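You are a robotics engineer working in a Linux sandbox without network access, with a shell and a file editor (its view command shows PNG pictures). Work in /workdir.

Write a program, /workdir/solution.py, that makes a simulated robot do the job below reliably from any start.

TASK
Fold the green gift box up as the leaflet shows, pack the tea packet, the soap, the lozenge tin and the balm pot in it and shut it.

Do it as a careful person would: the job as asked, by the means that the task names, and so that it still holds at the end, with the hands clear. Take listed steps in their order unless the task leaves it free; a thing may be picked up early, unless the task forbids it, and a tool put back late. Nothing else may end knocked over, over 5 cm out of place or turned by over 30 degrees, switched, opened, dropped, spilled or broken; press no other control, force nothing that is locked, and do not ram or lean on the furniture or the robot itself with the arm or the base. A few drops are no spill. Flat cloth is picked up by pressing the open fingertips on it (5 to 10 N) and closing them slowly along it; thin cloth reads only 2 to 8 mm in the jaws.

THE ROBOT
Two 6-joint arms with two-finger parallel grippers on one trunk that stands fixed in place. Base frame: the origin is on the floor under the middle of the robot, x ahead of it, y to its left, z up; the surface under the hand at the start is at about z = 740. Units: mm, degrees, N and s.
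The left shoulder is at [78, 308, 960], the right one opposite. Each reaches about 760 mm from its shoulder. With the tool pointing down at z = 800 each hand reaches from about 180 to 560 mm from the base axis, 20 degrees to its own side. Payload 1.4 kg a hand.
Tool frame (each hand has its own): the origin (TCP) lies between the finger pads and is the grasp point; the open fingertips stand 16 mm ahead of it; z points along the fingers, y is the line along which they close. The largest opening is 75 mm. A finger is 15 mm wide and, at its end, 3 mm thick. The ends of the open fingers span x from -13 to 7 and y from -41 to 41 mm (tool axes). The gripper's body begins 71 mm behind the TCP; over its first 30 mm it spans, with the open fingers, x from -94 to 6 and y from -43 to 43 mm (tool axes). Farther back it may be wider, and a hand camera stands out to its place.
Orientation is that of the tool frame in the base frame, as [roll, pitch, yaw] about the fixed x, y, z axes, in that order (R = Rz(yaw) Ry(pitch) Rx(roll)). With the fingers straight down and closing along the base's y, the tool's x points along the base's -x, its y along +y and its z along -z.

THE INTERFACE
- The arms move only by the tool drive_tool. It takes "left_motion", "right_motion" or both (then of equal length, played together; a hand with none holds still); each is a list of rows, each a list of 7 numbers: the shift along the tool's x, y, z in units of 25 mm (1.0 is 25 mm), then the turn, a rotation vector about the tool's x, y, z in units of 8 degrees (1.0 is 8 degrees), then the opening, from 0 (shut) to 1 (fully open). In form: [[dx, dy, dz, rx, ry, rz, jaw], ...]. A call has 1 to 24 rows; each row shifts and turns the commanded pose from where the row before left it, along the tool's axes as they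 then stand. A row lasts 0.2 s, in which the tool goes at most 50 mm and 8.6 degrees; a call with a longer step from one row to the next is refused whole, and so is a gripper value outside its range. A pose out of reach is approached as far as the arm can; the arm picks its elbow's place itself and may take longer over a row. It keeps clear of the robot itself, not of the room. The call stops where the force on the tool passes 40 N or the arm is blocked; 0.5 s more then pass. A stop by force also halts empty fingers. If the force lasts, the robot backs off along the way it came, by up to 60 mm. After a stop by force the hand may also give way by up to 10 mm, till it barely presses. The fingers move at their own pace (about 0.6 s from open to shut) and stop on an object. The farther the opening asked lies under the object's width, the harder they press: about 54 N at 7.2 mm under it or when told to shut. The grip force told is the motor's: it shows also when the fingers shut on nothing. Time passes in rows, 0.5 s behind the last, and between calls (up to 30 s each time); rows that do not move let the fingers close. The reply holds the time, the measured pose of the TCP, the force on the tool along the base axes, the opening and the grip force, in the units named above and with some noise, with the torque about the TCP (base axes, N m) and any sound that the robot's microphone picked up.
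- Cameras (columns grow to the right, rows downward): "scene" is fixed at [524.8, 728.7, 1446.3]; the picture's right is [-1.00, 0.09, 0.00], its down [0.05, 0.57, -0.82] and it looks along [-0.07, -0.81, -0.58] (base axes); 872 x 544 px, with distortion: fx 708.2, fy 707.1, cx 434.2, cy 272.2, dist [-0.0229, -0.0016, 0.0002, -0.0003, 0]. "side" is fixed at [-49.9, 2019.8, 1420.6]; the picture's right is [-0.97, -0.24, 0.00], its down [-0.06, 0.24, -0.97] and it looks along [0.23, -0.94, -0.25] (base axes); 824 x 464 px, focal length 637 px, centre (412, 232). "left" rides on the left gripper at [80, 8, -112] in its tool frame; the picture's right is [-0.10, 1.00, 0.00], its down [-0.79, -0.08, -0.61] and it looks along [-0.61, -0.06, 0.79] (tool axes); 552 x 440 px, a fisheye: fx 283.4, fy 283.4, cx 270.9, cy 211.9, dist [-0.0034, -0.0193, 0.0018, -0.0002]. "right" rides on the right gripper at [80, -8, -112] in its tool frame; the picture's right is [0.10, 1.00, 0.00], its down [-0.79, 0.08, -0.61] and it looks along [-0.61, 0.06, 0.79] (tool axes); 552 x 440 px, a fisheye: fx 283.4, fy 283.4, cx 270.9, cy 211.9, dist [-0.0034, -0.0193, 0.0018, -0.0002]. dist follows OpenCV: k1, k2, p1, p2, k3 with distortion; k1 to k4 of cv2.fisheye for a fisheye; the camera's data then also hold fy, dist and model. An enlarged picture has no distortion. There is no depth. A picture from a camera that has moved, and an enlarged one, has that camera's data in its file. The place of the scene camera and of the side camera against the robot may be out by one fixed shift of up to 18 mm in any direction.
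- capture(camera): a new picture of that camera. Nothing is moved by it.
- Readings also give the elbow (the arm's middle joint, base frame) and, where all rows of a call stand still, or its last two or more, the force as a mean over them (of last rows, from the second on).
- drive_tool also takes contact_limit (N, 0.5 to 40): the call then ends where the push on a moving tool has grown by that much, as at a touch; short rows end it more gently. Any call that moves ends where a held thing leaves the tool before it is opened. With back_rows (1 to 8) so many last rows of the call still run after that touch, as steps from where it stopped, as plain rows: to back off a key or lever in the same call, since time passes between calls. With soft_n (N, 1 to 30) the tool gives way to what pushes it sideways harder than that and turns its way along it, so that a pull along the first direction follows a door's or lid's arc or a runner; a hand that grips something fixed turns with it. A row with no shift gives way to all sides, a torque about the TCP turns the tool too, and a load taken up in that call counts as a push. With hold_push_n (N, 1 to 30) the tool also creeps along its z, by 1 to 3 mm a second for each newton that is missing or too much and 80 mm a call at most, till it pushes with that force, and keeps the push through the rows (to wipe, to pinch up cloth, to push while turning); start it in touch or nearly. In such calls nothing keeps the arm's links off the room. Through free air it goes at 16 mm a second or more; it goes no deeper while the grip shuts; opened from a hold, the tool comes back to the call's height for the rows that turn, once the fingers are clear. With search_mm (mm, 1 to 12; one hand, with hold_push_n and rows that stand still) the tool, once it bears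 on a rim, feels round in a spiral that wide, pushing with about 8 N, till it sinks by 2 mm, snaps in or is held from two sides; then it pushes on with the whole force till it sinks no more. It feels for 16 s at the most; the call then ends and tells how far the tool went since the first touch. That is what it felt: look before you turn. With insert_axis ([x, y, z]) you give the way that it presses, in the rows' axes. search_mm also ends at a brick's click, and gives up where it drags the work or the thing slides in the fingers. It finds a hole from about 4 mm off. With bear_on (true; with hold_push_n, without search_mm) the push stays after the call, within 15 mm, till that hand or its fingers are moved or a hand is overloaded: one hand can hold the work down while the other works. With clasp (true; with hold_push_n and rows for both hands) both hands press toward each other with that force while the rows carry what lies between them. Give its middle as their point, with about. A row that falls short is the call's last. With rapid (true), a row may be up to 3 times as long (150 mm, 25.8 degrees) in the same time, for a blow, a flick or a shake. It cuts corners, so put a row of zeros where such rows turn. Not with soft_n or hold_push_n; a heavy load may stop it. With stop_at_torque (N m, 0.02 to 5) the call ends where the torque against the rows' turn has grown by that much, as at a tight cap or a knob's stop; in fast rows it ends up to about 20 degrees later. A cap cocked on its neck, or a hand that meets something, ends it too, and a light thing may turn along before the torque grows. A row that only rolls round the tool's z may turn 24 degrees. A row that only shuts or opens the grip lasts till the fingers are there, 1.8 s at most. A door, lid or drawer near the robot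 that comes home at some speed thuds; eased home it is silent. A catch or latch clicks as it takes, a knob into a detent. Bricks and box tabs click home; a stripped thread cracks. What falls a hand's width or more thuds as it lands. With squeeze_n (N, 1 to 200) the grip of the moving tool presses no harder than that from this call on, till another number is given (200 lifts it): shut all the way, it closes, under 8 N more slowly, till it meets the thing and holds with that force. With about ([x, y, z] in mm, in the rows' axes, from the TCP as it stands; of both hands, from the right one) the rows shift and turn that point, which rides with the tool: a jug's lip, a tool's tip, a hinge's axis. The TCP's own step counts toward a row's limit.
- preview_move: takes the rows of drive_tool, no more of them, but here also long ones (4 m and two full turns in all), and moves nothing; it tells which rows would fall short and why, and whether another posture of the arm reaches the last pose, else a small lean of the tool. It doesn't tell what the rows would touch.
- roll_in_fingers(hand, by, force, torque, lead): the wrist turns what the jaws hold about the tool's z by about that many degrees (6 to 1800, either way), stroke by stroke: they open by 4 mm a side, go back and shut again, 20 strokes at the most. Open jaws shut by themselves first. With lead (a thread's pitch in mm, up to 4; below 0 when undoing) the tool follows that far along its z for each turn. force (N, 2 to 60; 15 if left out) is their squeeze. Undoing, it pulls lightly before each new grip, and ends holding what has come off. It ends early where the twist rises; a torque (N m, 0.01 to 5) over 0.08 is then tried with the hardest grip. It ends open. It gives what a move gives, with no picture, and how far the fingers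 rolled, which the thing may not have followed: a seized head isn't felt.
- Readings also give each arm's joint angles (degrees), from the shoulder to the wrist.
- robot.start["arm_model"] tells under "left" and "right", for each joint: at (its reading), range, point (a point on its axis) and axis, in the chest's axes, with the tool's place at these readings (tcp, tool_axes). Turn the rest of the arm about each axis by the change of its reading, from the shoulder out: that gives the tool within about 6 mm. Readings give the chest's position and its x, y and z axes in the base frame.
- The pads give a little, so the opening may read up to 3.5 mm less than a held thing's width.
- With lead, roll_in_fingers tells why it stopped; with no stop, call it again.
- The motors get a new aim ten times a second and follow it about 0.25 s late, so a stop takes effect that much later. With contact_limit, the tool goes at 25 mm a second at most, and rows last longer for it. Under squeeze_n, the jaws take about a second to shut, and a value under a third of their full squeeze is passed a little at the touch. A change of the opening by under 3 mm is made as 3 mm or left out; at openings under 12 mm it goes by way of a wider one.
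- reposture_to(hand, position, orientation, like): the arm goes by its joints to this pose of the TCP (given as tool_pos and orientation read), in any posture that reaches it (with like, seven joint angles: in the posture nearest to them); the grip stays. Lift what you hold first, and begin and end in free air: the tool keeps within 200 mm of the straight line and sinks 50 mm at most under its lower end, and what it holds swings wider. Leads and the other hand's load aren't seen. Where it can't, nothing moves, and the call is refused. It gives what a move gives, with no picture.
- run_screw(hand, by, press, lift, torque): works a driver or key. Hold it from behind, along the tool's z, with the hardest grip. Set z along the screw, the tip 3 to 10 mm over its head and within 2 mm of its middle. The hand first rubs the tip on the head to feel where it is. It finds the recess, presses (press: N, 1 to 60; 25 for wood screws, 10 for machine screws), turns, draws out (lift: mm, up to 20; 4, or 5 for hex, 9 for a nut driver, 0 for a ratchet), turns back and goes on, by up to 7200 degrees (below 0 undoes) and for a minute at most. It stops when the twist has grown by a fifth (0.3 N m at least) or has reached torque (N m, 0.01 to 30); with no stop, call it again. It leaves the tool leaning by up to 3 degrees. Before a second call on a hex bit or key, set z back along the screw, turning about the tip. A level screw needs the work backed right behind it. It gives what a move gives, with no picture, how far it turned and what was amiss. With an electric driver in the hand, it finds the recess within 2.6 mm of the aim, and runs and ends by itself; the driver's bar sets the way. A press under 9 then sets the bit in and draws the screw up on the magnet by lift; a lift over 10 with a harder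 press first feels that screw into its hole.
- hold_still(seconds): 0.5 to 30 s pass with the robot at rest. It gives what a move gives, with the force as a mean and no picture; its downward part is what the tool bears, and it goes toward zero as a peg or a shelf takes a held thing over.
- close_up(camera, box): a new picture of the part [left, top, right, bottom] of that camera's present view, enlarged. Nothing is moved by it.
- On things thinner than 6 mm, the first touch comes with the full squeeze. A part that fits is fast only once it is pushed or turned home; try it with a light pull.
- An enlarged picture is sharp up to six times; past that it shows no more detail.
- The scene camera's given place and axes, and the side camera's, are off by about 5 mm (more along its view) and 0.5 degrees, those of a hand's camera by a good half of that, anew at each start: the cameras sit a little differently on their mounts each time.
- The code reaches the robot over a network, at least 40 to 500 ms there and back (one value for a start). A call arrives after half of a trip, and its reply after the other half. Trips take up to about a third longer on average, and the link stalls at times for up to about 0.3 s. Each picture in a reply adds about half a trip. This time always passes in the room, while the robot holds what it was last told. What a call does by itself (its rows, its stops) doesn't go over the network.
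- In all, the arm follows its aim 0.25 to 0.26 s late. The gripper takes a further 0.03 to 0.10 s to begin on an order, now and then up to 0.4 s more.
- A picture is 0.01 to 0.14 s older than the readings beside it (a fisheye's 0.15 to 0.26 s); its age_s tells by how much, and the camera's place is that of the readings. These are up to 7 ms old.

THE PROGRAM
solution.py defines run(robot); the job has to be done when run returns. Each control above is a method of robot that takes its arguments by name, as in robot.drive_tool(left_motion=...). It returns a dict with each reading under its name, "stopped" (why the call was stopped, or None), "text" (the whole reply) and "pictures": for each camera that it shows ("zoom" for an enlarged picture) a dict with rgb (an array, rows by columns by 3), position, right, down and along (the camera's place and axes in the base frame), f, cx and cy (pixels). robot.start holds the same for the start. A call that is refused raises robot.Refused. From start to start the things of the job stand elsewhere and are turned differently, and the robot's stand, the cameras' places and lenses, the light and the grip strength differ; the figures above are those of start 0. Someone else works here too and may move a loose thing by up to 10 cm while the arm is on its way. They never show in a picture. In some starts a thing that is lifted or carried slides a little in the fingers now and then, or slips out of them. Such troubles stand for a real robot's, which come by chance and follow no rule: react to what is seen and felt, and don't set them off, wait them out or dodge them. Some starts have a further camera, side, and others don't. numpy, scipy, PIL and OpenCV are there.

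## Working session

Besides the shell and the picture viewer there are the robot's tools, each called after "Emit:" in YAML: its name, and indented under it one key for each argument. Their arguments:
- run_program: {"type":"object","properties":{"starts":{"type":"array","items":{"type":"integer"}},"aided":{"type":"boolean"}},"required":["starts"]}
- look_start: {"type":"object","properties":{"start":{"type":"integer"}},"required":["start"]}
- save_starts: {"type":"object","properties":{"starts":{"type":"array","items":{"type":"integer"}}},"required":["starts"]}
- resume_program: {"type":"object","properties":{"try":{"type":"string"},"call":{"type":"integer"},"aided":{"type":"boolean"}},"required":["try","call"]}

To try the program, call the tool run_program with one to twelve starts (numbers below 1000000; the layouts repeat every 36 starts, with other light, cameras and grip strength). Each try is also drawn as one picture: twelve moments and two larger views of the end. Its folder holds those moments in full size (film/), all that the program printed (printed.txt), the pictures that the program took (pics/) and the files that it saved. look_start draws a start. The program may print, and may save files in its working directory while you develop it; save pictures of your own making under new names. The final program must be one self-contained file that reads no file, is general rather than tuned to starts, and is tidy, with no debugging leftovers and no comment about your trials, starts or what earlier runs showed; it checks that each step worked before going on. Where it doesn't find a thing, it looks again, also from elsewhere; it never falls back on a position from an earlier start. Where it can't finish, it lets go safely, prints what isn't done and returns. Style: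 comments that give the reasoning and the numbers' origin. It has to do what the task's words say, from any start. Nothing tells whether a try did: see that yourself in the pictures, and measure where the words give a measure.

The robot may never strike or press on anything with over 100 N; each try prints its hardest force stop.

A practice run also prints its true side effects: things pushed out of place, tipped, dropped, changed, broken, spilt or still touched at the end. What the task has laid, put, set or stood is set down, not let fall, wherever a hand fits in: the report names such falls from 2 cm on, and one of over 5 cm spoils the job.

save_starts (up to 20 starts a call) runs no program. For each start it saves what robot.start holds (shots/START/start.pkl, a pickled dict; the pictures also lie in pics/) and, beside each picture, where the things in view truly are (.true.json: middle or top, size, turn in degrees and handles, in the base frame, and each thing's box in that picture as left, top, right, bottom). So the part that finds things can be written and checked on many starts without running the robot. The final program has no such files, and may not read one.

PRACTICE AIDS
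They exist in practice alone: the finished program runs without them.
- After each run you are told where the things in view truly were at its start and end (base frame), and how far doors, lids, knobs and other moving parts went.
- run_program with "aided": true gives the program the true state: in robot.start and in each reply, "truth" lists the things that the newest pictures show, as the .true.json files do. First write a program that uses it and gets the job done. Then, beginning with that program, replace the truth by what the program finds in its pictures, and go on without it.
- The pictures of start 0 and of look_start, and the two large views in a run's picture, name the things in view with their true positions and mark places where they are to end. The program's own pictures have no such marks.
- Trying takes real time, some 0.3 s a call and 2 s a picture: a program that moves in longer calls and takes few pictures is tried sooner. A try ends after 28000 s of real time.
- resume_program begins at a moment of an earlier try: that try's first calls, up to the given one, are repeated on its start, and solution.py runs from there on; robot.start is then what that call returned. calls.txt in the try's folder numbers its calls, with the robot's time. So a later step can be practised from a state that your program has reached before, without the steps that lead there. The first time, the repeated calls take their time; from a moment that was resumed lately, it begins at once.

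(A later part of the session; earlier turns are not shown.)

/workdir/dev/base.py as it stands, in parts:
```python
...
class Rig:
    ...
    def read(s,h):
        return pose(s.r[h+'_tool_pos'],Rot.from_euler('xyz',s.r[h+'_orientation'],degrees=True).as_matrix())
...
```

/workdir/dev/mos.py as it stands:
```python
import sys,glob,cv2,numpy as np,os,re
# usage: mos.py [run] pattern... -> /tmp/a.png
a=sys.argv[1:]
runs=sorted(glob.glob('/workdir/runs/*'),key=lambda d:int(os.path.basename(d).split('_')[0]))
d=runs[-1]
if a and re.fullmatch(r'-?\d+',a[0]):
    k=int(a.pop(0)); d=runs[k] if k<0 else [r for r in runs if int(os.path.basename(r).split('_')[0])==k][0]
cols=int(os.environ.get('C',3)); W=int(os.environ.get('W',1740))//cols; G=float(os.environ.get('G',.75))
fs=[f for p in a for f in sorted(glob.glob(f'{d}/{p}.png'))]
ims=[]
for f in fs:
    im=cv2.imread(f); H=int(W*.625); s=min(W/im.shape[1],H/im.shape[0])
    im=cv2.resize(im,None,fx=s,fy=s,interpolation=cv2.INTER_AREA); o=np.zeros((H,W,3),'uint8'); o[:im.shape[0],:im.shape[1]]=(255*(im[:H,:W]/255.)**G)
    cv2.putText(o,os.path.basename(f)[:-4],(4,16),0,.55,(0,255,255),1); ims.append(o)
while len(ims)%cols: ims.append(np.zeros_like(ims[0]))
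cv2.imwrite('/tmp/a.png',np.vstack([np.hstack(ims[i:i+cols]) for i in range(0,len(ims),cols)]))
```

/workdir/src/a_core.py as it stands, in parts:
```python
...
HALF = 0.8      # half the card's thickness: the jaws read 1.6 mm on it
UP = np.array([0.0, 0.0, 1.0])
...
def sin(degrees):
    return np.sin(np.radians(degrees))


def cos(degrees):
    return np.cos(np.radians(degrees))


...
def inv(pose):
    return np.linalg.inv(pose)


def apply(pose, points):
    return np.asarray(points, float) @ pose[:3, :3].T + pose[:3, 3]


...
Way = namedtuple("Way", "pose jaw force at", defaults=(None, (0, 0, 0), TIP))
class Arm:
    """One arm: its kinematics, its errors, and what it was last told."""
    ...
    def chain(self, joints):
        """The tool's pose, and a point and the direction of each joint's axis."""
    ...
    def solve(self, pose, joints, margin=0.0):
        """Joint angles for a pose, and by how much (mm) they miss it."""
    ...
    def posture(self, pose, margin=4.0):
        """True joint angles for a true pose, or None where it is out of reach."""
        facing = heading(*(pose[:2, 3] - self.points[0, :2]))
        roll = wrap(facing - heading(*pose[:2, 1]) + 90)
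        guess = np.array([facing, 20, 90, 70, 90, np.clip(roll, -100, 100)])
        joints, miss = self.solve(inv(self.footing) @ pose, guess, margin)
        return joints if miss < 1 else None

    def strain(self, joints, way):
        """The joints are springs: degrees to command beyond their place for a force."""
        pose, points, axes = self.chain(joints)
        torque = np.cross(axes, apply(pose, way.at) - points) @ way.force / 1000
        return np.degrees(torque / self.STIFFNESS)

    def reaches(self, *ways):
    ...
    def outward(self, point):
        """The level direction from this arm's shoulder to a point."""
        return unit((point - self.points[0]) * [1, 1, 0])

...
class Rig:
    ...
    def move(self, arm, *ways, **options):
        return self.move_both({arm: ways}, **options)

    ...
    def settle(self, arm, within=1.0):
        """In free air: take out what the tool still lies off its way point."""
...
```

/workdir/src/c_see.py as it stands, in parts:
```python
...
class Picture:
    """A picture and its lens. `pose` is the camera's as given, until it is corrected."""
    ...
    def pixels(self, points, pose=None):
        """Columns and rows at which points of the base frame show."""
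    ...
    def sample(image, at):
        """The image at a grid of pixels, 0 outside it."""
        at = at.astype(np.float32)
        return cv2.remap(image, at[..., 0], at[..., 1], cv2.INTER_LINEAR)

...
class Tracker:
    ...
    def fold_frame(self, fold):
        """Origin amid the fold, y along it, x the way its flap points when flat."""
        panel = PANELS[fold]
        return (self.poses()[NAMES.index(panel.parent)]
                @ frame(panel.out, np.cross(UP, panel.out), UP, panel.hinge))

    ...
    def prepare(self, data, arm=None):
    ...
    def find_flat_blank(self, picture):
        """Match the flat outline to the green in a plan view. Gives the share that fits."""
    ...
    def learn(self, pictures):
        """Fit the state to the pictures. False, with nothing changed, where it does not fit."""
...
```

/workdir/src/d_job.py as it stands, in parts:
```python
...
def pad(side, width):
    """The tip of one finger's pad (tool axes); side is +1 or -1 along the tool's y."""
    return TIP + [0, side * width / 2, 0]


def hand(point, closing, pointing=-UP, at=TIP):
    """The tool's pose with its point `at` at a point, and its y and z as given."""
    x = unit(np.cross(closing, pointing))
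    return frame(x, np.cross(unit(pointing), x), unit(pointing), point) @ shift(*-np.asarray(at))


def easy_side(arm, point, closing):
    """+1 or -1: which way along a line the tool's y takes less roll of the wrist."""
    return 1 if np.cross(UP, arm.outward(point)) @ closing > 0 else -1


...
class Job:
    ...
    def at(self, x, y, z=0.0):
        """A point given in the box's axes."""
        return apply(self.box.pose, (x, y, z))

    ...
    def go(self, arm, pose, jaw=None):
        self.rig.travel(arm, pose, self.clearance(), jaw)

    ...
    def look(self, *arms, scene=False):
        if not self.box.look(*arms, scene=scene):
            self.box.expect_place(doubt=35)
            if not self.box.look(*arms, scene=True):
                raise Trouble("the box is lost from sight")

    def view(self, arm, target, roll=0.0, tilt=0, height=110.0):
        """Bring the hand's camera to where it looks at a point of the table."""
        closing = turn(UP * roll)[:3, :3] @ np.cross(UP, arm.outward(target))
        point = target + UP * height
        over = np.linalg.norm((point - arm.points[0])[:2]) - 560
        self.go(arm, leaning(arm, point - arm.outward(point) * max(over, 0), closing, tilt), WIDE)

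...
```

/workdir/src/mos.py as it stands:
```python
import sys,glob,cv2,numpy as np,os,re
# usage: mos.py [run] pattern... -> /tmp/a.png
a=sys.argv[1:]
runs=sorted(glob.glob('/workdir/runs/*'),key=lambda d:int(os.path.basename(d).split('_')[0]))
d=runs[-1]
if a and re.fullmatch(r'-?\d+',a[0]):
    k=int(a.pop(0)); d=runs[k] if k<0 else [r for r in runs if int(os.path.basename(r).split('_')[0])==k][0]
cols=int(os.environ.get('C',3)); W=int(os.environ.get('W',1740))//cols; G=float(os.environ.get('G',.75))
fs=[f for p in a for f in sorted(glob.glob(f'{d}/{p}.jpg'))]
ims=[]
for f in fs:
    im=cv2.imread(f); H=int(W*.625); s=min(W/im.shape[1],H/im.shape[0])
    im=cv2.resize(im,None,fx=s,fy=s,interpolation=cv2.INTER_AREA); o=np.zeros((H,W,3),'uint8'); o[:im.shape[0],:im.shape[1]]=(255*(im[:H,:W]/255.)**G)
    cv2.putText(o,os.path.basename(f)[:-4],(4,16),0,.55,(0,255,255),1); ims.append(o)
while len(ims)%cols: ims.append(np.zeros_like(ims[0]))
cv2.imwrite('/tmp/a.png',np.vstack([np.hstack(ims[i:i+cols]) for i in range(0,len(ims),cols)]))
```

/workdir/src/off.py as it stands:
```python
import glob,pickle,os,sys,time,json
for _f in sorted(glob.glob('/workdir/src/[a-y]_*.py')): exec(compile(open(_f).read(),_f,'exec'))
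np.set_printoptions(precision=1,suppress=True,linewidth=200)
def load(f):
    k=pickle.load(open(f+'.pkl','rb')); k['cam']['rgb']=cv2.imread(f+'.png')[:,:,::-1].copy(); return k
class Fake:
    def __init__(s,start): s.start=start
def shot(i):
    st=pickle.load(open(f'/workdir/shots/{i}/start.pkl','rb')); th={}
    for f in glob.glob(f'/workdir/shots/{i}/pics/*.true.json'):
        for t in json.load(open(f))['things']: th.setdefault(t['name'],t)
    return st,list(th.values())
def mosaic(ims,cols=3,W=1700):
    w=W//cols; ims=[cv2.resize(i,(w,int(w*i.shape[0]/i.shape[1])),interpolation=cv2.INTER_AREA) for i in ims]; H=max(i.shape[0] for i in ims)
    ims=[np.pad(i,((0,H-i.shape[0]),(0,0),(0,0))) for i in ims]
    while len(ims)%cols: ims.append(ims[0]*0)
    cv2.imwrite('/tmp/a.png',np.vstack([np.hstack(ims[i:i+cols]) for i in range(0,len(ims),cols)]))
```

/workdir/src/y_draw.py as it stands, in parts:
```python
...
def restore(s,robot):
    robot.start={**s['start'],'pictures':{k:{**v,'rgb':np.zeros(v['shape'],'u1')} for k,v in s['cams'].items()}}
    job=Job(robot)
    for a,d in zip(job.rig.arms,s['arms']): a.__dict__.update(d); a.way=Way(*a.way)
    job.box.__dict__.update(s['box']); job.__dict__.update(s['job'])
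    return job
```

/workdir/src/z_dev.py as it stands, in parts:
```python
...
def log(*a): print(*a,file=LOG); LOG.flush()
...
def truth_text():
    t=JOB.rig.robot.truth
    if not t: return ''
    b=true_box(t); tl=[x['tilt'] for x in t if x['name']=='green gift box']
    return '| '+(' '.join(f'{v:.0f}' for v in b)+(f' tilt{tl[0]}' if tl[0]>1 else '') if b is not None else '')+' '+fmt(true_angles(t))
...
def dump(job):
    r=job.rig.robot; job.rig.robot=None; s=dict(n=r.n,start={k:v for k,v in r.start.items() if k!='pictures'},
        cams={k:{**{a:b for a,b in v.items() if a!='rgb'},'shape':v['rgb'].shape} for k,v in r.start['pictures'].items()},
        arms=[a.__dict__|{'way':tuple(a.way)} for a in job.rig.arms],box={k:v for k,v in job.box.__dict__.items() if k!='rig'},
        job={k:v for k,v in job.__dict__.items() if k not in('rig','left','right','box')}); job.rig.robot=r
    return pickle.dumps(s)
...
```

View /workdir/start0/pics/000_scene.png

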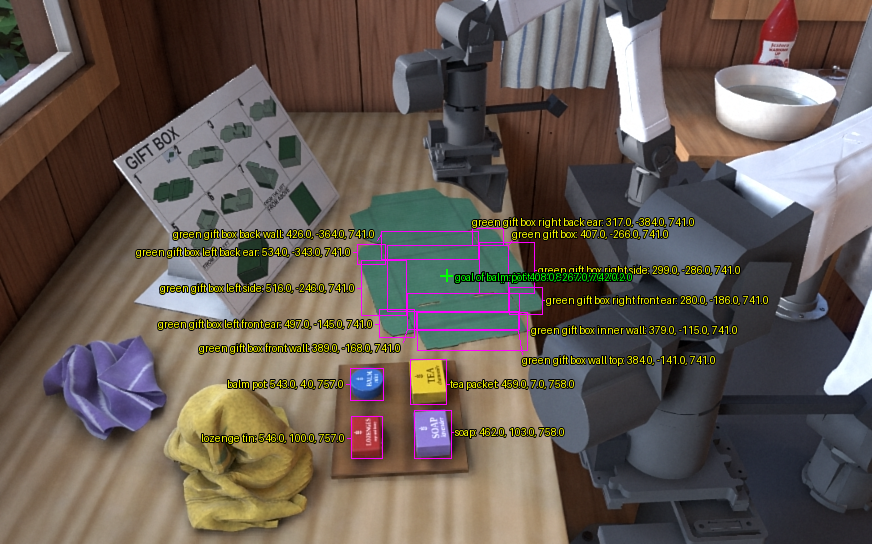

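```bash
cd /workdir/src
cat > e2.py <<'E'
def script(j):
    a=j.right; rig=j.rig; box=j.box
    picture = box.prepare(rig.robot.start["pictures"]["scene"]); box.find_flat_blank(picture); box.learn([picture])
    for x, y, roll, tilt in ((0, 120, 0, 0), (60, 0, 75, 0)):
        j.view(a, j.at(x, y), roll, tilt); j.look(a)
    D=[]
    _n=rig.note
    def n2(r): _n(r); a.moment=np.array(r['right_moment'])
    rig.note=n2
    def rec(tag):
        qw=a.solve(inv(a.footing)@a.way.pose,a.joints+a.offsets)[0]-a.offsets
        qc=a.solve(a.command,a.joints)[0]
        pose,pts,ax=a.chain(a.joints); tau=np.cross(ax,pose[:3,3]-pts)@a.force/1000+ax@a.moment
        lag=apply(a.way.pose,a.way.at)-apply(a.pose,a.way.at)
        D.append((tag,qw,qc,a.joints,tau,a.force,lag))
        log(tag,'way-q',qw-a.joints,'cmd-q',qc-a.joints,'tau',tau,'F',a.force,'lag',lag,truth_text())
    for out in (1,-1):
      P=j.at(-60*out,0,HALF); o=a.outward(P)*out; t_=np.cross(UP,o)
      for tilt in (4,28):
        def way(push,h=0):
            foot=pad(-1,60)
            return Way(hand(P+UP*h,o*cos(tilt)+UP*sin(tilt),o*sin(tilt)-UP*cos(tilt),foot),60,-push*UP,foot)
        if not a.reaches(way(22)): log('no reach',out,tilt); continue
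        j.go(a,way(0,30).pose,60); rig.move(a,way(0,8)); rec(f'{out} {tilt} air'); rig.settle(a); rec('settled')
        rig.move(a,way(0,-1),speed=10); rec('p0')
        for p in (5,12,22,12,0): rig.move(a,way(p)); rec(f'p{p}')
        rig.move(a,way(0,40))
    pickle.dump(D,open('D.pk','wb'))
E
./mk e2.py
```

```text
(no output)
```

Emit:
run_program:
  starts: [6,0]
  aided: true

```text
start 6: the program ran to its end; ended at 64 s after 49 calls; force stops 0; side effects: none; picture: runs/019_start6/film.png
truly, at the start (base frame, mm): green gift box middle [497.0, -212.0, 741.0], turned 171.0 degrees; tea packet middle [379.0, 76.0, 758.0], turned -97.0 degrees; green gift box inside top [497.0, -214.0, 742.0], turned 171.0 degrees; soap middle [395.0, 170.0, 758.0], turned -97.0 degrees; lozenge tin middle [478.0, 156.0, 757.0], turned -97.0 degrees; balm pot middle [462.0, 62.0, 757.0], turned -99.0 degrees; green gift box right side middle [388.0, -195.0, 741.0], turned to 0.0 degrees (shut 90.0, open 0.0); green gift box right back ear middle [372.0, -293.0, 741.0], turned to 0.0 degrees (shut 90.0, open 0.0); goods board middle [429.0, 116.0, 744.0], turned -99.0 degrees; green gift box right front ear middle [404.0, -94.0, 741.0], turned to -0.0 degrees (shut 90.0, open 0.0); green gift box back wall middle [481.0, -311.0, 741.0], turned to -0.0 degrees (shut 90.0, open 0.0); green gift box right lid wing middle [365.0, -392.0, 741.0], turned to 0.0 degrees (shut 90.0, open 0.0); green gift box front wall middle [513.0, -113.0, 741.0], turned to -0.0 degrees (shut 90.0, open 0.0); green gift box wall top middle [517.0, -87.0, 741.0], turned to -0.0 degrees (shut 90.0, open 0.0); green gift box inner wall middle [521.0, -60.0, 741.0], turned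 to -0.0 degrees (shut 90.0, open 0.0); green gift box lid middle [466.0, -405.0, 741.0], turned to 0.0 degrees (shut 90.0, open 0.0)
truly, at the end (base frame, mm): green gift box middle [497.0, -212.0, 741.0], turned 171.0 degrees; tea packet middle [379.0, 76.0, 758.0], turned -97.0 degrees; green gift box inside top [496.0, -214.0, 743.0], turned 171.0 degrees; soap middle [395.0, 170.0, 758.0], turned -97.0 degrees; lozenge tin middle [478.0, 156.0, 757.0], turned -97.0 degrees; balm pot middle [462.0, 62.0, 757.0], turned -99.0 degrees; green gift box right side middle [387.0, -195.0, 741.0], turned to 0.0 degrees (shut 90.0, open 0.0); green gift box right back ear middle [372.0, -293.0, 741.0], turned to 0.0 degrees (shut 90.0, open 0.0); green gift box right front ear middle [404.0, -94.0, 741.0], turned to 0.0 degrees (shut 90.0, open 0.0); green gift box back wall middle [481.0, -311.0, 741.0], turned to 0.0 degrees (shut 90.0, open 0.0); green gift box front wall middle [513.0, -114.0, 741.0], turned to 0.0 degrees (shut 90.0, open 0.0); green gift box wall top middle [517.0, -87.0, 741.0], turned to -0.0 degrees (shut 90.0, open 0.0); green gift box inner wall middle [521.0, -61.0, 741.0], turned to -0.0 degrees (shut 90.0, open 0.0); green gift box left side middle [606.0, -230.0, 741.0], turned to 0.0 degrees (shut 90.0, open 0.0); green gift box right lid wing middle [365.0, -393.0, 741.0], turned to 0.0 degrees (shut 90.0, open 0.0); green gift box lid middle [466.0, -405.0, 741.0], turned to -0.0 degrees (shut 90.0, open 0.0)
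truly, parts that move: green gift box right side turns from 90 (shut) to 0 (open) degrees: 0 at the start, 0 to 0 on the way, 0 at the end; green gift box right back ear turns from 90 (shut) to 0 (open) degrees: 0 at the start, 0 to 0 on the way, 0 at the end; green gift box right front ear turns from 90 (shut) to 0 (open) degrees: -0 at the start, -0 to -0 on the way, 0 at the end; green gift box back wall turns from 90 (shut) to 0 (open) degrees: -0 at the start, -0 to -0 on the way, 0 at the end; green gift box right lid wing turns from 90 (shut) to 0 (open) degrees: 0 at the start, 0 to 0 on the way, 0 at the end; green gift box front wall turns from 90 (shut) to 0 (open) degrees: -0 at the start, -0 to -0 on the way, 0 at the end; green gift box wall top turns from 90 (shut) to 0 (open) degrees: -0 at the start, -0 to -0 on the way, -0 at the end; green gift box inner wall turns from 90 (shut) to 0 (open) degrees: -0 at the start, -0 to -0 on the way, -0 at the end

start 0: the program ran to its end; ended at 56 s after 49 calls; force stops 0; side effects: none; picture: runs/019_start0/film.png
truly, at the start (base frame, mm): green gift box middle [407.0, -266.0, 741.0], turned -169.0 degrees; tea packet middle [459.0, 7.0, 758.0], turned -89.0 degrees; green gift box inside top [408.0, -267.0, 742.0], turned -169.0 degrees; soap middle [462.0, 103.0, 758.0], turned -89.0 degrees; lozenge tin middle [546.0, 100.0, 757.0], turned -89.0 degrees; balm pot middle [543.0, 4.0, 757.0], turned -91.0 degrees; green gift box front wall middle [389.0, -168.0, 741.0], turned to -0.0 degrees (shut 90.0, open 0.0); green gift box wall top middle [384.0, -141.0, 741.0], turned to -0.0 degrees (shut 90.0, open 0.0); green gift box right front ear middle [280.0, -186.0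, 741.0], turned to -0.0 degrees (shut 90.0, open 0.0); green gift box inner wall middle [379.0, -115.0, 741.0], turned to -0.0 degrees (shut 90.0, open 0.0); green gift box right side middle [299.0, -286.0, 741.0], turned to -0.0 degrees (shut 90.0, open 0.0); green gift box left front ear middle [497.0, -145.0, 741.0], turned to -0.0 degrees (shut 90.0, open 0.0); green gift box left side middle [516.0, -246.0, 741.0], turned to 0.0 degrees (shut 90.0, open 0.0); green gift box back wall middle [426.0, -364.0, 741.0], turned to -0.0 degrees (shut 90.0, open 0.0); green gift box right back ear middle [317.0, -384.0, 741.0], turned to 0.0 degrees (shut 90.0, open 0.0); green gift box left back ear middle [534.0, -343.0, 741.0], turned to 0.0 degrees (shut 90.0, open 0.0)
truly, at the end (base frame, mm): green gift box middle [408.0, -266.0, 741.0], turned -170.0 degrees; tea packet middle [459.0, 7.0, 758.0], turned -89.0 degrees; green gift box inside top [408.0, -267.0, 743.0], turned -170.0 degrees; soap middle [462.0, 103.0, 758.0], turned -89.0 degrees; lozenge tin middle [546.0, 100.0, 757.0], turned -89.0 degrees; balm pot middle [543.0, 4.0, 757.0], turned -91.0 degrees; green gift box right side middle [299.0, -286.0, 741.0], turned to 0.0 degrees (shut 90.0, open 0.0); green gift box right front ear middle [281.0, -186.0, 741.0], turned to 0.0 degrees (shut 90.0, open 0.0); green gift box right back ear middle [318.0, -383.0, 741.0], turned to 0.0 degrees (shut 90.0, open 0.0); green gift box front wall middle [390.0, -167.0, 741.0], turned to 0.0 degrees (shut 90.0, open 0.0); green gift box back wall middle [426.0, -364.0, 741.0], turned to -0.0 degrees (shut 90.0, open 0.0); green gift box wall top middle [385.0, -141.0, 741.0], turned to -0.0 degrees (shut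 90.0, open 0.0); green gift box inner wall middle [380.0, -114.0, 741.0], turned to -0.0 degrees (shut 90.0, open 0.0); green gift box left side middle [517.0, -246.0, 741.0], turned to 0.0 degrees (shut 90.0, open 0.0); green gift box right lid wing middle [345.0, -479.0, 741.0], turned to 0.0 degrees (shut 90.0, open 0.0); green gift box left front ear middle [498.0, -145.0, 741.0], turned to 0.0 degrees (shut 90.0, open 0.0)
truly, parts that move: green gift box front wall turns from 90 (shut) to 0 (open) degrees: -0 at the start, -0 to -0 on the way, 0 at the end; green gift box wall top turns from 90 (shut) to 0 (open) degrees: -0 at the start, -0 to -0 on the way, -0 at the end; green gift box right front ear turns from 90 (shut) to 0 (open) degrees: -0 at the start, -0 to -0 on the way, 0 at the end; green gift box inner wall turns from 90 (shut) to 0 (open) degrees: -0 at the start, -0 to -0 on the way, -0 at the end; green gift box right side turns from 90 (shut) to 0 (open) degrees: -0 at the start, -0 to -0 on the way, 0 at the end; green gift box left front ear turns from 90 (shut) to 0 (open) degrees: -0 at the start, -0 to -0 on the way, 0 at the end; green gift box left side turns from 90 (shut) to 0 (open) degrees: 0 at the start, 0 to 0 on the way, 0 at the end; green gift box back wall turns from 90 (shut) to 0 (open) degrees: -0 at the start, -0 to -0 on the way, -0 at the end
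```

```bash
cd /workdir/src; ./lg | sed -E 's/ +/ /g' | cut -c1-190 | head -40; tail -1 ../runs/019*/log.txt
```

```text
== runs/019_start0
1 4 air way-q [ 0.2 0.2 -0.9 0.7 0.1 0. ] cmd-q [-0. 0.5 -0.6 0.4 -0. 0.3] tau [ 0.1 0.1 0.1 0.1 0. -0. ] F [0. 0.1 0. ] lag [2.2 0.8 1.8] | 407 -266 191 
settled way-q [ 0. 0. -0.3 0.2 0.1 -0.1] cmd-q [ 0. 0.5 -0.9 0.6 0.1 0.1] tau [ 0.2 -0.3 0.2 0.3 -0.1 -0.1] F [-1.3 0.3 1.4] lag [ 0.7 -0. 0.8] | 407 -266 191 
p0 way-q [ 0. 0.2 0.2 -0.4 0.1 -0.1] cmd-q [ 0. 0.6 -0.4 -0. 0.1 0.1] tau [-0.1 0.4 1.2 0.9 0. -0.2] F [-3.7 -0.7 1. ] lag [-0.4 -0.1 -2. ] | 407 -266 191 
p5 way-q [ 0. -0.1 0.2 -0.3 -0.2 0. ] cmd-q [ 0. 1.6 0.3 -0.3 1.1 0.2] tau [-0.1 -2.6 -1.4 0. -0.3 0.1] F [0.3 0. 6.4] lag [ 0.2 1. -0. ] | 407 -266 191 
p12 way-q [ 0.1 -0.2 0.2 -0.3 -0.3 -0. ] cmd-q [ 0.1 3.5 1.3 -1. 2.8 -0. ] tau [-0.1 -4.9 -1.9 0.7 -0.5 -0. ] F [-1.8 -0.3 13.5] lag [0.5 1.7 0.7] | 407 -266 191 
p22 way-q [-0.2 -0.3 0.1 -0.2 -0.5 -0.2] cmd-q [-0.2 6.2 2.5 -1.9 5.2 -0.3] tau [-0.4 -8.9 -4.3 0.6 -0.8 -0. ] F [-0.4 -1.1 23.3] lag [1.3 0.5 1.9] | 407 -266 191 
p12 way-q [-0. -0.5 0.8 -1. -0.4 -0.1] cmd-q [-0. 3.2 1.8 -1.6 2.8 -0.1] tau [ 0.8 -2.9 -0.1 1.4 -0.7 -0.2] F [-5. 1.4 9.9] lag [0.8 1. 0.7] | 407 -266 191 
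p0 way-q [-0.2 -0.2 0.8 -0.9 0.1 -0.2] cmd-q [-0.2 0.1 0.2 -0.3 0.1 0. ] tau [-0.5 -1.4 -2.2 -1.3 0.1 0.2] F [ 5.7 -0.6 1. ] lag [-0.6 -1.4 -1.4] | 407 -266 191 
1 28 air way-q [-0. -0.2 0.5 -0.4 -0.1 0.2] cmd-q [-0.1 0.2 -0.1 0. -0.1 -0. ] tau [ 0.2 -0.5 -0. 0. -0.1 0.1] F [-1. 0.6 1.7] lag [-1.2 -0. -0. ] | 407 -266 191 
settled way-q [ 0. -0.2 0.3 -0.3 -0. 0.2] cmd-q [-0.1 -0. 0.4 -0.4 -0.2 0.3] tau [-0.1 0. -0.1 -0.1 0.1 0. ] F [ 0.4 -0.2 -0.2] lag [-0.1 0.3 0.7] | 407 -266 191 
p0 way-q [ 0.1 0.6 0.3 -0.5 0. 0.3] cmd-q [-0.1 0.7 0.4 -0.6 -0.1 0.3] tau [ 0.1 -1.3 -0.2 0.1 -0.2 0. ] F [-2. 0.2 4.4] lag [-1.9 0.6 -4.1] | 408 -266 190 
p5 way-q [ 0. 0.4 -0. -0.2 -0.2 0.3] cmd-q [-0.1 1.8 0.9 2.4 1. -0.2] tau [-0.3 -2.8 -1.9 -0.7 -0.1 0.1] F [ 0.4 -0.6 7.1] lag [-0.5 1. -2.1] | 408 -266 190 
p12 way-q [-0.1 0.3 -0.1 -0.1 -0.4 0.3] cmd-q [-0.2 3.6 2.1 5.9 2.8 -1.1] tau [-0.4 -6.3 -4.1 -1.4 -0.5 0.3] F [ 0.7 -0.9 16.3] lag [ 0.5 1. -0.8] | 408 -266 190 
p22 way-q [-0.2 0.2 -0.6 -0.6 -0.6 0.4] cmd-q [-0.3 6.3 3.3 10.3 5.4 -2.3] tau [ 0.1 -8.6 -5.3 -1.8 -1. 0.4] F [-0.1 0.2 22.9] lag [6.7 0.7 2.9] | 408 -266 190 
p12 way-q [-0.1 0.3 -0.2 -0.2 -0.2 0.3] cmd-q [-0.3 3.6 2. 5.8 2.9 -1.2] tau [-0.3 -3.9 -2.2 -0.7 -0.4 0.1] F [-0.8 -0.8 10.4] lag [ 1.4 -0.1 -0.7] | 408 -266 190 
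p0 way-q [ 0.1 0.5 -0.1 -0. 0.2 -0.3] cmd-q [-0.1 0.5 0. 0. 0. -0.2] tau [-0.3 -1.6 -1.1 -0.4 -0. 0.1] F [ 0.4 -0.5 4. ] lag [-1.3 -0.4 -3.5] | 408 -265 190 
-1 4 air way-q [-0.2 0.6 -0.3 -0.1 -0.2 -0.3] cmd-q [ 0.1 0.7 -0.2 -0.2 0.1 -0.3] tau [ 0.2 -0.3 -0. 0.2 -0.1 0.1] F [-0.5 0.7 1.6] lag [ 0.9 -0.2 -1.8] | 408 -265 190 
settled way-q [-0.2 -0.2 -0.1 0.1 -0.1 -0.1] cmd-q [-0.2 0.2 -0.4 -0. -0. -0.1] tau [-0.1 0.5 0.7 0.3 -0. 0. ] F [-1.3 -0.4 -1. ] lag [ 1. -0.3 1.1] | 408 -265 190 
p0 way-q [-0.1 0.1 0.3 -0.3 -0.1 -0.1] cmd-q [-0.1 0.6 0. -0.4 -0. -0.1] tau [-0. -0.5 0.1 0.3 0.1 0. ] F [-1.2 -0.4 2.9] lag [-1.8 -0.6 -1.6] | 408 -265 190 
p5 way-q [-0.3 -0. 0.3 -0.2 0.2 -0.1] cmd-q [-0.3 1.2 0.5 0.1 -1.2 -0.2] tau [-0. -1.4 -1. -0.2 0.2 -0.1] F [ 0.6 -0.2 4.7] lag [-0.7 -2.1 -0.4] | 408 -265 190 
p12 way-q [-0.3 -0.1 0.2 -0.1 0.3 -0.2] cmd-q [-0.3 2.4 1.2 0.3 -3. -0.4] tau [-0. -3. -1.7 0. 0.5 0. ] F [-0.3 -0.2 11.4] lag [-0.1 -2.7 0.3] | 408 -265 190 
p22 way-q [-0.1 -0.3 0.3 -0.4 0.4 -0.1] cmd-q [-0.1 4.2 2.4 0.2 -5.7 -0.4] tau [-0.2 -5.1 -2.2 0.5 1.1 0.2] F [-2.4 -0.7 21. ] lag [ 1.1 -1.6 0.8] | 408 -265 190 
p12 way-q [-0.1 -0.4 0.7 -0.8 0.2 -0.1] cmd-q [-0.1 2.1 1.7 -0.4 -3.1 -0.3] tau [ 0.1 -2.6 -0.4 0.8 0.4 0.3] F [-3.7 0.2 12.3] lag [ 0.2 -1. 0.2] | 408 -265 190 
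p0 way-q [-0.2 -0.3 0.7 -0.7 -0.3 -0.2] cmd-q [-0.1 -0. 0.4 -0.6 -0.2 -0.2] tau [ 0.2 0.7 1.3 0.6 -0.2 0.1] F [-3. 0.4 -0.9] lag [-1.5 -0.2 -0.9] | 409 -265 190 
-1 28 air way-q [-0.1 0.2 0.1 0.1 0.2 -0.3] cmd-q [-0.5 0.6 -0.3 -0. -0.1 -0.3] tau [-0.1 0.8 2.3 1.5 -0. 0.2] F [-6.6 -1.4 1.4] lag [-1. -1.3 -0.7] | 409 -265 190 
settled way-q [ 0.2 -0.1 0. 0.2 0.2 -0.1] cmd-q [-0.2 0.5 -0.2 0.2 0. -0.4] tau [-0.1 0.1 0.7 0.5 -0. 0.1] F [-2.1 -0.4 0.9] lag [-0.6 0.6 0.6] | 409 -265 190 
p0 way-q [ 0.2 0.3 0.4 -0.6 0.2 -0.1] cmd-q [-0.2 0.8 0.1 -0.7 0. -0.4] tau [ 0. -0.7 -0.1 0.4 0.1 0.1] F [-0.7 0.1 3. ] lag [-1. 0.5 -2.9] | 409 -265 190 
p5 way-q [ 0.2 0.2 0.2 -0.2 0.4 -0.1] cmd-q [-0.2 1.6 0.2 -2.9 -0.8 -0.9] tau [ 0. -1.7 -0.3 0.8 0.1 0.2] F [-0.9 0. 6.7] lag [-0.9 -0.3 -1.3] | 409 -265 190 
p12 way-q [0.2 0.1 0.2 0.2 0.5 0.1] cmd-q [-0.3 2.8 0.7 -6.5 -2.1 -1.7] tau [ 0.2 -2.5 0.3 1.9 0.2 0.4] F [-3.7 0.4 11.6] lag [-2.3 -1.1 0.1] | 409 -265 190 
p22 way-q [ 0.3 -0.1 0.2 0.5 0.7 0.3] cmd-q [ -0.2 4.6 1.3 -11.9 -3.8 -2.7] tau [-0. -5.2 -0.7 2.7 0.6 0.6] F [-3.3 -0.3 21.1] lag [-2.9 -1.5 1.2] | 409 -265 190 
p12 way-q [0.1 0.1 0.3 0.1 0.5 0.2] cmd-q [-0.3 2.8 0.8 -6.6 -2. -1.6] tau [ 0.4 -3.8 -2.7 0.1 0.3 0. ] F [ 4.1 1.7 10.7] lag [-2.6 -1.7 -0.2] | 409 -265 190 
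p0 way-q [ 0.1 0.2 0.4 -0.7 0.2 0. ] cmd-q [-0.4 0.6 0.1 -0.6 -0. -0.2] tau [ 0.2 -0.6 -1.7 -1.1 -0. -0.3] F [ 4.5 1.1 -1.2] lag [-0.2 -0.1 -2.6] | 408 -266 190 
end 56.4 real 73
== runs/019_start6
1 4 air way-q [-0. 0.9 -1.9 1.1 0.1 -0.3] cmd-q [-0.2 1.2 -1.6 0.8 -0. -0.1] tau [-0.4 -1.1 -1.1 -0.6 0. 0.2] F [ 2.9 -0.3 1.2] lag [ 1.5 -0.8 0.4] | 497 -212 171 
settled way-q [ 0.1 -0.2 0.1 0. 0.1 -0.2] cmd-q [-0.1 1. -1.6 0.9 0.1 -0.4] tau [ 0.3 0.6 1.1 1.1 -0.1 -0.2] F [-4.7 -0.2 0.6] lag [-0.2 0.3 1.2] | 497 -212 171 
p0 way-q [ 0. -0.2 1.1 -1.1 0.1 -0.1] cmd-q [-0.2 1. -0.6 -0.2 0.1 -0.3] tau [ 0.2 -1. -0.6 -0.2 -0.1 0. ] F [0.8 0.5 1.5] lag [ 0.1 0.1 -2.8] | 497 -212 171 
p5 way-q [ 0.1 -0.5 1.3 -1.1 -0.1 0. ] cmd-q [-0.1 2.3 0.3 -0.5 1.2 -0.3] tau [-0.1 -3.4 -2.1 -0.5 -0.3 0.2] F [2.4 0.3 6. ] lag [ 0.1 1.2 -1. ] | 497 -212 171 
p12 way-q [-0. -0.9 1.7 -1.4 -0.2 0.1] cmd-q [-0.2 4.4 1.9 -1.5 2.9 -0.3] tau [ 0.6 -4.9 -1.1 1.8 -0.6 -0.2] F [-6.6 0.2 12.9] lag [1. 0.7 0.4] | 497 -212 171 tail: option used in invalid context -- 1
```

```bash
cd /workdir/src; cat > /tmp/t.py <<'E'
exec(open('/workdir/src/off.py').read())
s=pickle.load(open('/workdir/runs/018_start6/ck_rightwing.pk','rb'))
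j=restore(s,Fake(None)); a=j.right; box=j.box
print(a.limits, a.offsets)
place=box.fold_frame('left wing'); side=easy_side(a,place[:3,3],place[:3,0])
for tilt in (0,10,20,30,40):
    foot=pad(-side,56); pose=hand((-27,0,HALF),side*np.array([cos(tilt),0,sin(tilt)]),(sin(tilt),0,-cos(tilt)),foot)
    w=Way(place@pose,50,(0,0,-22),foot); q=a.posture(w.pose); print(tilt,q,a.strain(q,w))
E
python3 /tmp/t.py; grep -n -E "^(23[2-6])" ../runs/018_start6/calls.txt | cut -c1-300; sed -n 3,6p ../runs/018_start6/calls.txt | cut -c1-200
```

```text
[[-148.  -88.    2.  -88.    2. -118.]
 [ 173.  118.  175.   88.  178.  118.]] [-0.2 -0.2  1.  -0.7 -0.4 -2.7]
0 [-22.4  63.4  60.1  57.   90.   68.8] [ 0.   6.7  3.  -5.7  4.2  0. ]
10 [-23.8  53.3  79.7  38.3  86.2  67.7] [ 0.   6.7  3.4 -0.6  5.6 -1. ]
20 [-25.4  46.3  95.   20.9  81.9  67. ] [ 0.   6.7  3.7  4.3  6.9 -2. ]
30 [-27.2  41.9 107.7   3.5  77.3  67. ] [ 0.   6.7  3.9  9.   8.  -2.9]
40 [-29.2  40.3 118.2 -14.5  72.5  67.8] [ 0.   6.6  3.9 13.2  8.8 -3.8]
232:232 334.8 s drive_tool
233:233 336.3 s drive_tool
234:234 339.1 s drive_tool
235:235 341.1 s drive_tool
236:236 341.4 s close_up
3 6.5 s drive_tool
4 6.7 s capture
5 12.8 s drive_tool
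6 13.9 s drive_tool
```

```bash
cd /workdir/src; ls ../runs/018_start6/s*.jpg | tr '\n' ' '; C=4 W=1700 python3 mos.py 18 's0236*' 's0249*' 's0261*' 's0287*' 's0196*' 's0209*' 's0222*' 's0325*'
```

```text
../runs/018_start6/s0029_peak.jpg ../runs/018_start6/s0041_peak.jpg ../runs/018_start6/s0059_peak.jpg ../runs/018_start6/s0071_peak.jpg ../runs/018_start6/s0083_peak.jpg ../runs/018_start6/s0097_peak.jpg ../runs/018_start6/s0109_peak.jpg ../runs/018_start6/s0127_peak.jpg ../runs/018_start6/s0146_peak.jpg ../runs/018_start6/s0165_peak.jpg ../runs/018_start6/s0184_peak.jpg ../runs/018_start6/s0196_peak.jpg ../runs/018_start6/s0209_peak.jpg ../runs/018_start6/s0222_peak.jpg ../runs/018_start6/s0236_peak.jpg ../runs/018_start6/s0249_peak.jpg ../runs/018_start6/s0261_peak.jpg ../runs/018_start6/s0274_peak.jpg ../runs/018_start6/s0287_peak.jpg ../runs/018_start6/s0306_peak.jpg ../runs/018_start6/s0325_peak.jpg 
```

View /tmp/a.png

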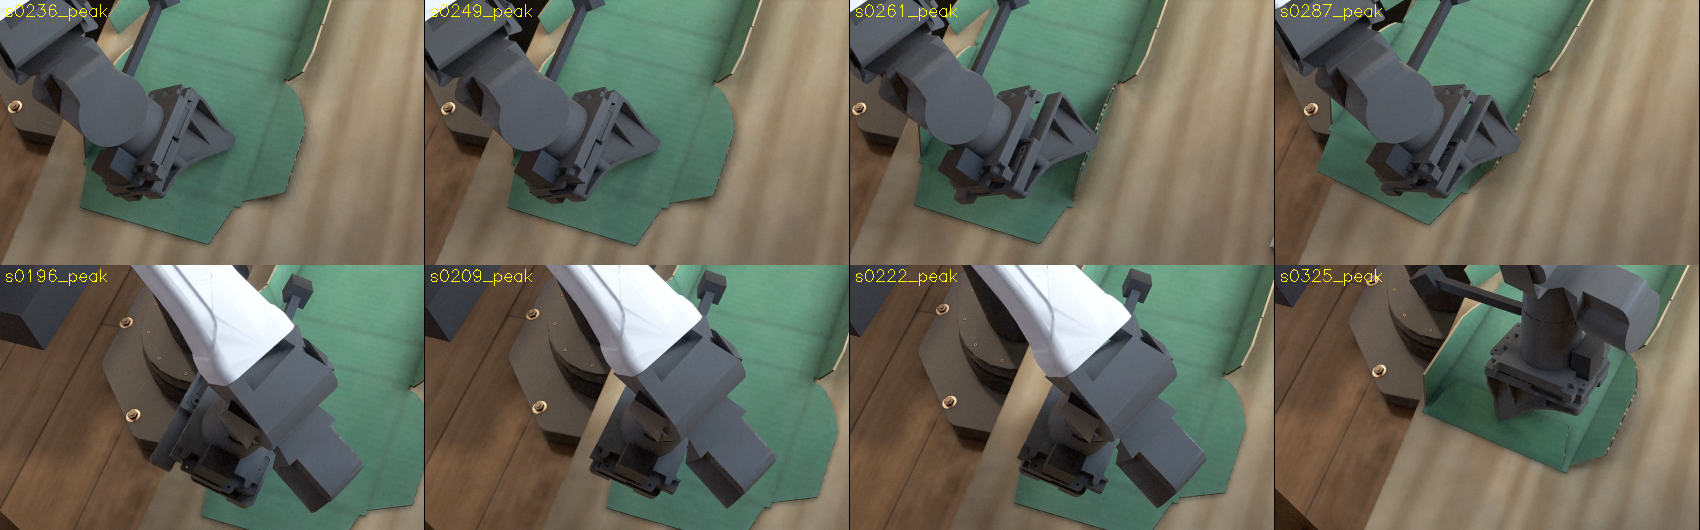

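```bash
cd /workdir/src; sed -E 's/ +/ /g' ../runs/019_start6/log.txt | grep -v look | cut -c1-190 | sed -n '6p;9,16p'
```

```text
p22 way-q [ 0.1 -0.4 0.4 -0.4 -0.3 0.2] cmd-q [-0.1 8.2 2.3 -1.5 5.4 -0.4] tau [ 0.1 -9.8 -4.3 0.9 -1. 0. ] F [-2.2 0. 21.5] lag [1.3 2.3 2.2] | 497 -212 171 
1 28 air way-q [-0. -0.9 1.8 -1.2 -0.2 0.3] cmd-q [-0.3 0.3 0.1 -0.3 -0.2 -0.1] tau [ 0.2 -0.5 0.8 0.7 -0.2 -0.1] F [-4.2 -0.2 2.6] lag [-3.7 0.5 0.7] | 497 -212 171 
settled way-q [ 0.1 -0.4 -0. 0.1 0.3 0.2] cmd-q [-0.2 -0.6 0.5 -0.5 -0. 0.2] tau [-0. -0. -1.5 -1. 0.1 0.1] F [ 5.8 0.7 -2. ] lag [1.1 0.2 2.7] | 497 -212 171 
p0 way-q [ 0.2 0.7 -0. 0.2 0.3 0. ] cmd-q [-0.1 0.4 0.5 -0.4 -0. 0. ] tau [ 0. -0.6 -0.1 0. -0.1 0. ] F [-1. -0.1 1.7] lag [-3.1 0.7 -6. ] | 497 -212 171 
p5 way-q [ 0.2 0.2 -0.4 0.3 -0.1 0.1] cmd-q [-0.1 1.6 1.2 2.3 0.9 -0.6] tau [ 0.5 -1.6 0.1 0.4 -0.4 0. ] F [-4.3 0.5 5. ] lag [ 0.1 2.3 -0.6] | 497 -212 171 
p12 way-q [-0.1 0.1 -0.3 0. -0.3 0.1] cmd-q [-0.4 3.8 2.6 5.6 2.6 -1.4] tau [ 0.5 -5.4 -2.8 -0.7 -0.7 0.1] F [-1.7 0.5 11.8] lag [1.9 0.7 1.3] | 497 -212 171 
p22 way-q [ 0.2 -0. -0.9 -0.2 -0.5 0.2] cmd-q [-0.1 7.2 4.1 10.4 5. -2.6] tau [ 0.1 -10. -6.5 -2.2 -0.8 0.5] F [ 2.3 0.7 20.1] lag [6.8 3.8 5.5] | 497 -212 171 
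p12 way-q [ 0.1 0.2 -0.7 0.5 -0.2 0. ] cmd-q [-0.3 4. 2.2 6. 2.7 -1.5] tau [-0.5 -5.7 -3.2 -0.9 -0.4 0.2] F [-0.7 -1. 12.4] lag [2.1 1.3 1.4] | 497 -212 171 
p0 way-q [ 0.4 0.4 -0.3 0.1 0.5 -0.1] cmd-q [ 0. 0.1 0.2 -0.4 0.2 -0.1] tau [ 0.3 1.2 2.2 1.2 -0.1 -0.3] F [-5.9 -0.4 -0.3] lag [-0.3 1.4 -2.7] | 497 -212 171 
```

```bash
cd /workdir/src; cat > /tmp/t.py <<'E'
exec(open('/workdir/src/off.py').read())
ims=[]
for i in range(36):
    st,tr=shot(i); p=Picture(st['pictures']['scene'])
    y,x=np.meshgrid(np.arange(350,-750,-4.),np.arange(850,50,-4.))
    im=np.uint8(255*(p.sample(p.rgb,p.pixels(np.stack([x,y,x*0+740],-1)))[:,:,::-1]/255)**.7).copy()
    for yy in (300,-300): cv2.circle(im,(int((350-yy)/4),int((850-60)/4)),int(510/4),(255,255,255),1)
    cv2.putText(im,str(i),(2,14),0,.5,(0,255,255),1); ims.append(im)
mosaic(ims,6,1650)
E
python3 /tmp/t.py
```

```text
(no output)
```

View /tmp/a.png

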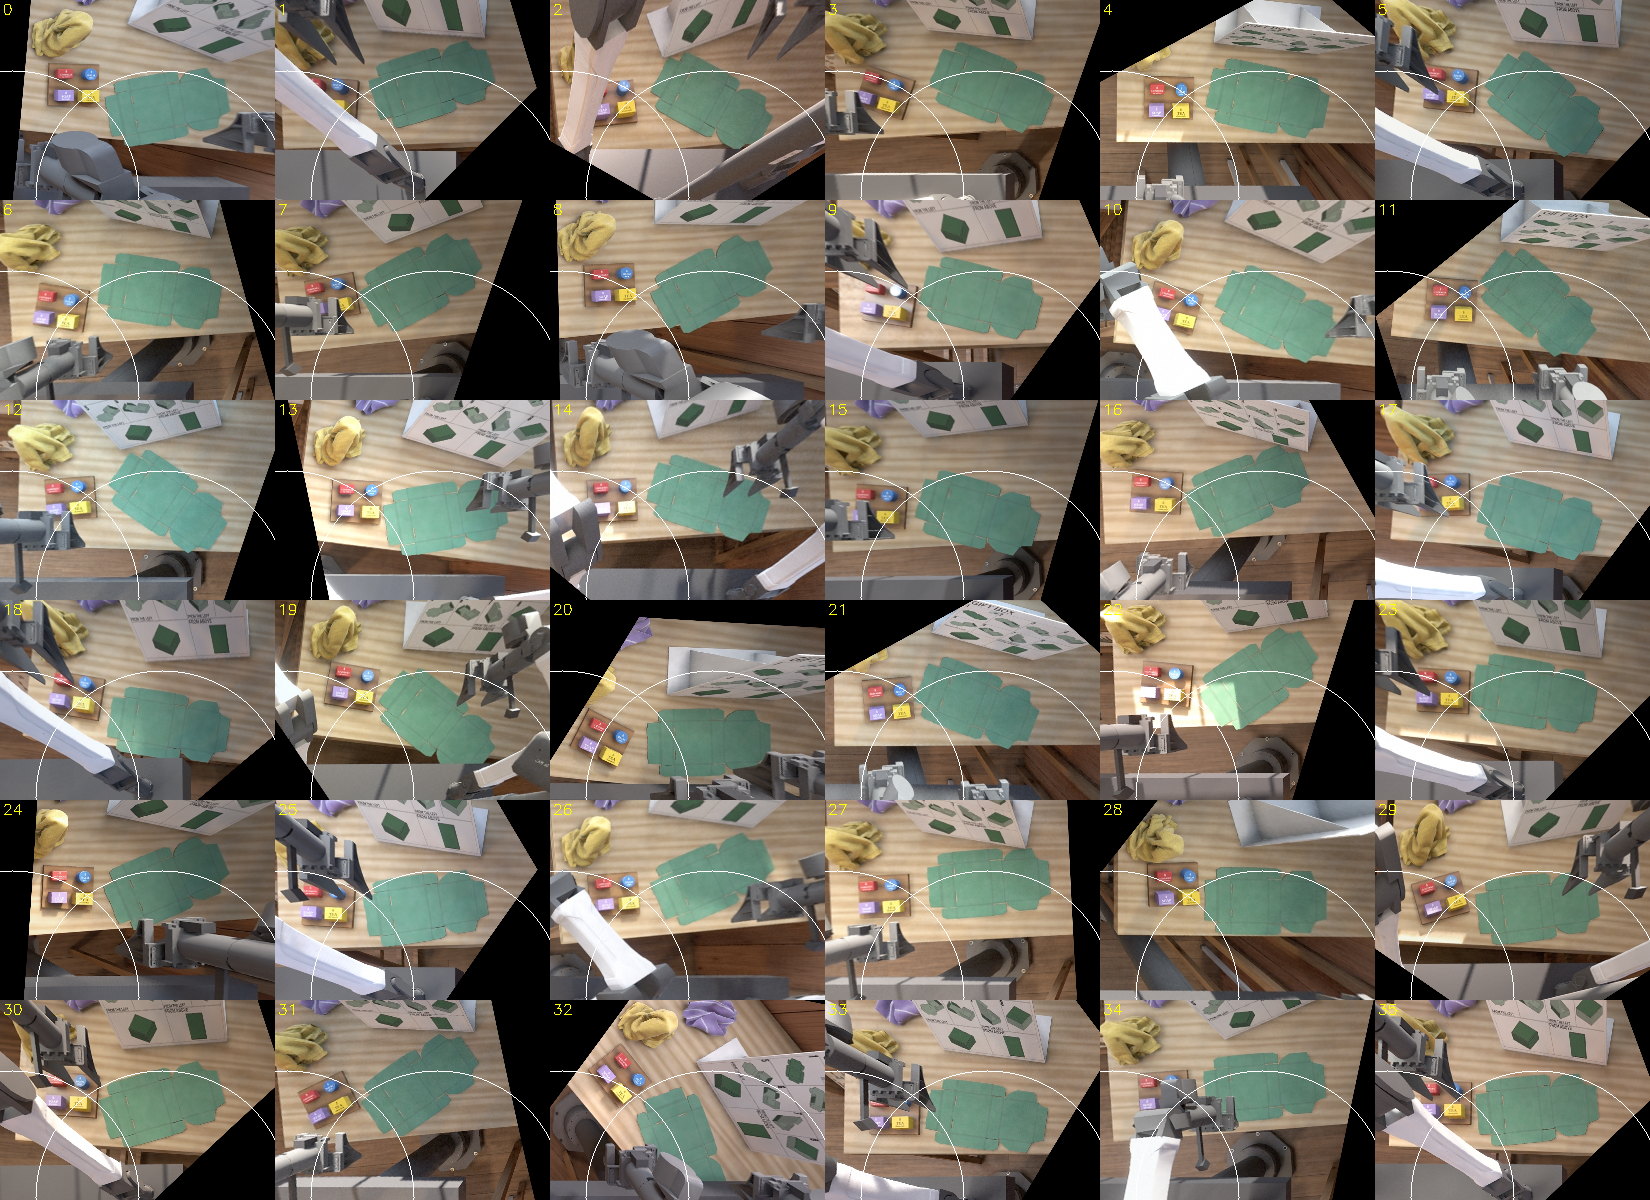

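```bash
cd /workdir/src
cat > /tmp/t.py <<'E'
exec(open('/workdir/src/off.py').read())
np.set_printoptions(precision=2,suppress=True)
for i in (0,6,32):
  st,tr=shot(i)
  for n in ('left','right'):
    a=Arm(n,st); T,p,ax=a.chain(np.array([0,0,90,90,90,0.]))
    print(i,n,(p-p[0]).round(1).tolist(),(T[:3,3]-p[0]).round(1),p[0])
print(ax,T[:3,:3])
E
python3 /tmp/t.py
```

```text
0 left [[0.0, 0.0, 0.0], [20.0, -0.0, 40.9], [20.0, -0.0, 304.9], [264.9, -0.0, 364.9], [304.5, -0.0, 290.9], [264.9, 0.0, 255.6]] [221.    0.  124.6] [ 60.  300.  919.1]
0 right [[0.0, 0.0, 0.0], [20.0, 0.0, 40.9], [20.0, 0.0, 304.9], [265.0, 0.0, 364.9], [304.4, -0.0, 290.9], [265.0, -0.0, 255.6]] [221.    0.  124.6] [  60.  -300.   919.1]
6 left [[0.0, 0.0, 0.0], [20.0, -0.1, 40.9], [20.0, -0.0, 304.9], [265.0, -0.0, 364.9], [304.5, 0.0, 290.9], [265.0, -0.1, 255.6]] [221.    0.  124.6] [ 60.  300.  919.1]
6 right [[0.0, 0.0, 0.0], [20.0, -0.0, 40.9], [19.9, 0.0, 304.9], [265.0, 0.0, 364.9], [304.5, 0.0, 290.9], [264.9, -0.0, 255.6]] [221.    0.  124.6] [  60.  -300.   919.1]
32 left [[0.0, 0.0, 0.0], [20.0, -0.1, 40.9], [20.0, -0.0, 304.9], [265.0, 0.0, 364.8], [304.6, -0.0, 290.8], [265.0, 0.1, 255.6]] [221.    0.1 124.6] [ 60.  300.  919.1]
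32 right [[0.0, 0.0, 0.0], [20.0, -0.0, 40.9], [20.0, 0.0, 304.9], [264.9, 0.0, 364.9], [304.5, 0.0, 290.9], [265.0, -0.0, 255.6]] [221.   -0.  124.6] [  60.  -300.   919.1]
[[ 0.  0.  1.]
 [-0.  1.  0.]
 [-0.  1. -0.]
 [-0.  1. -0.]
 [-1. -0. -0.]
 [ 0. -0. -1.]] [[-1. -0.  0.]
 [-0.  1. -0.]
 [-0. -0. -1.]]
```

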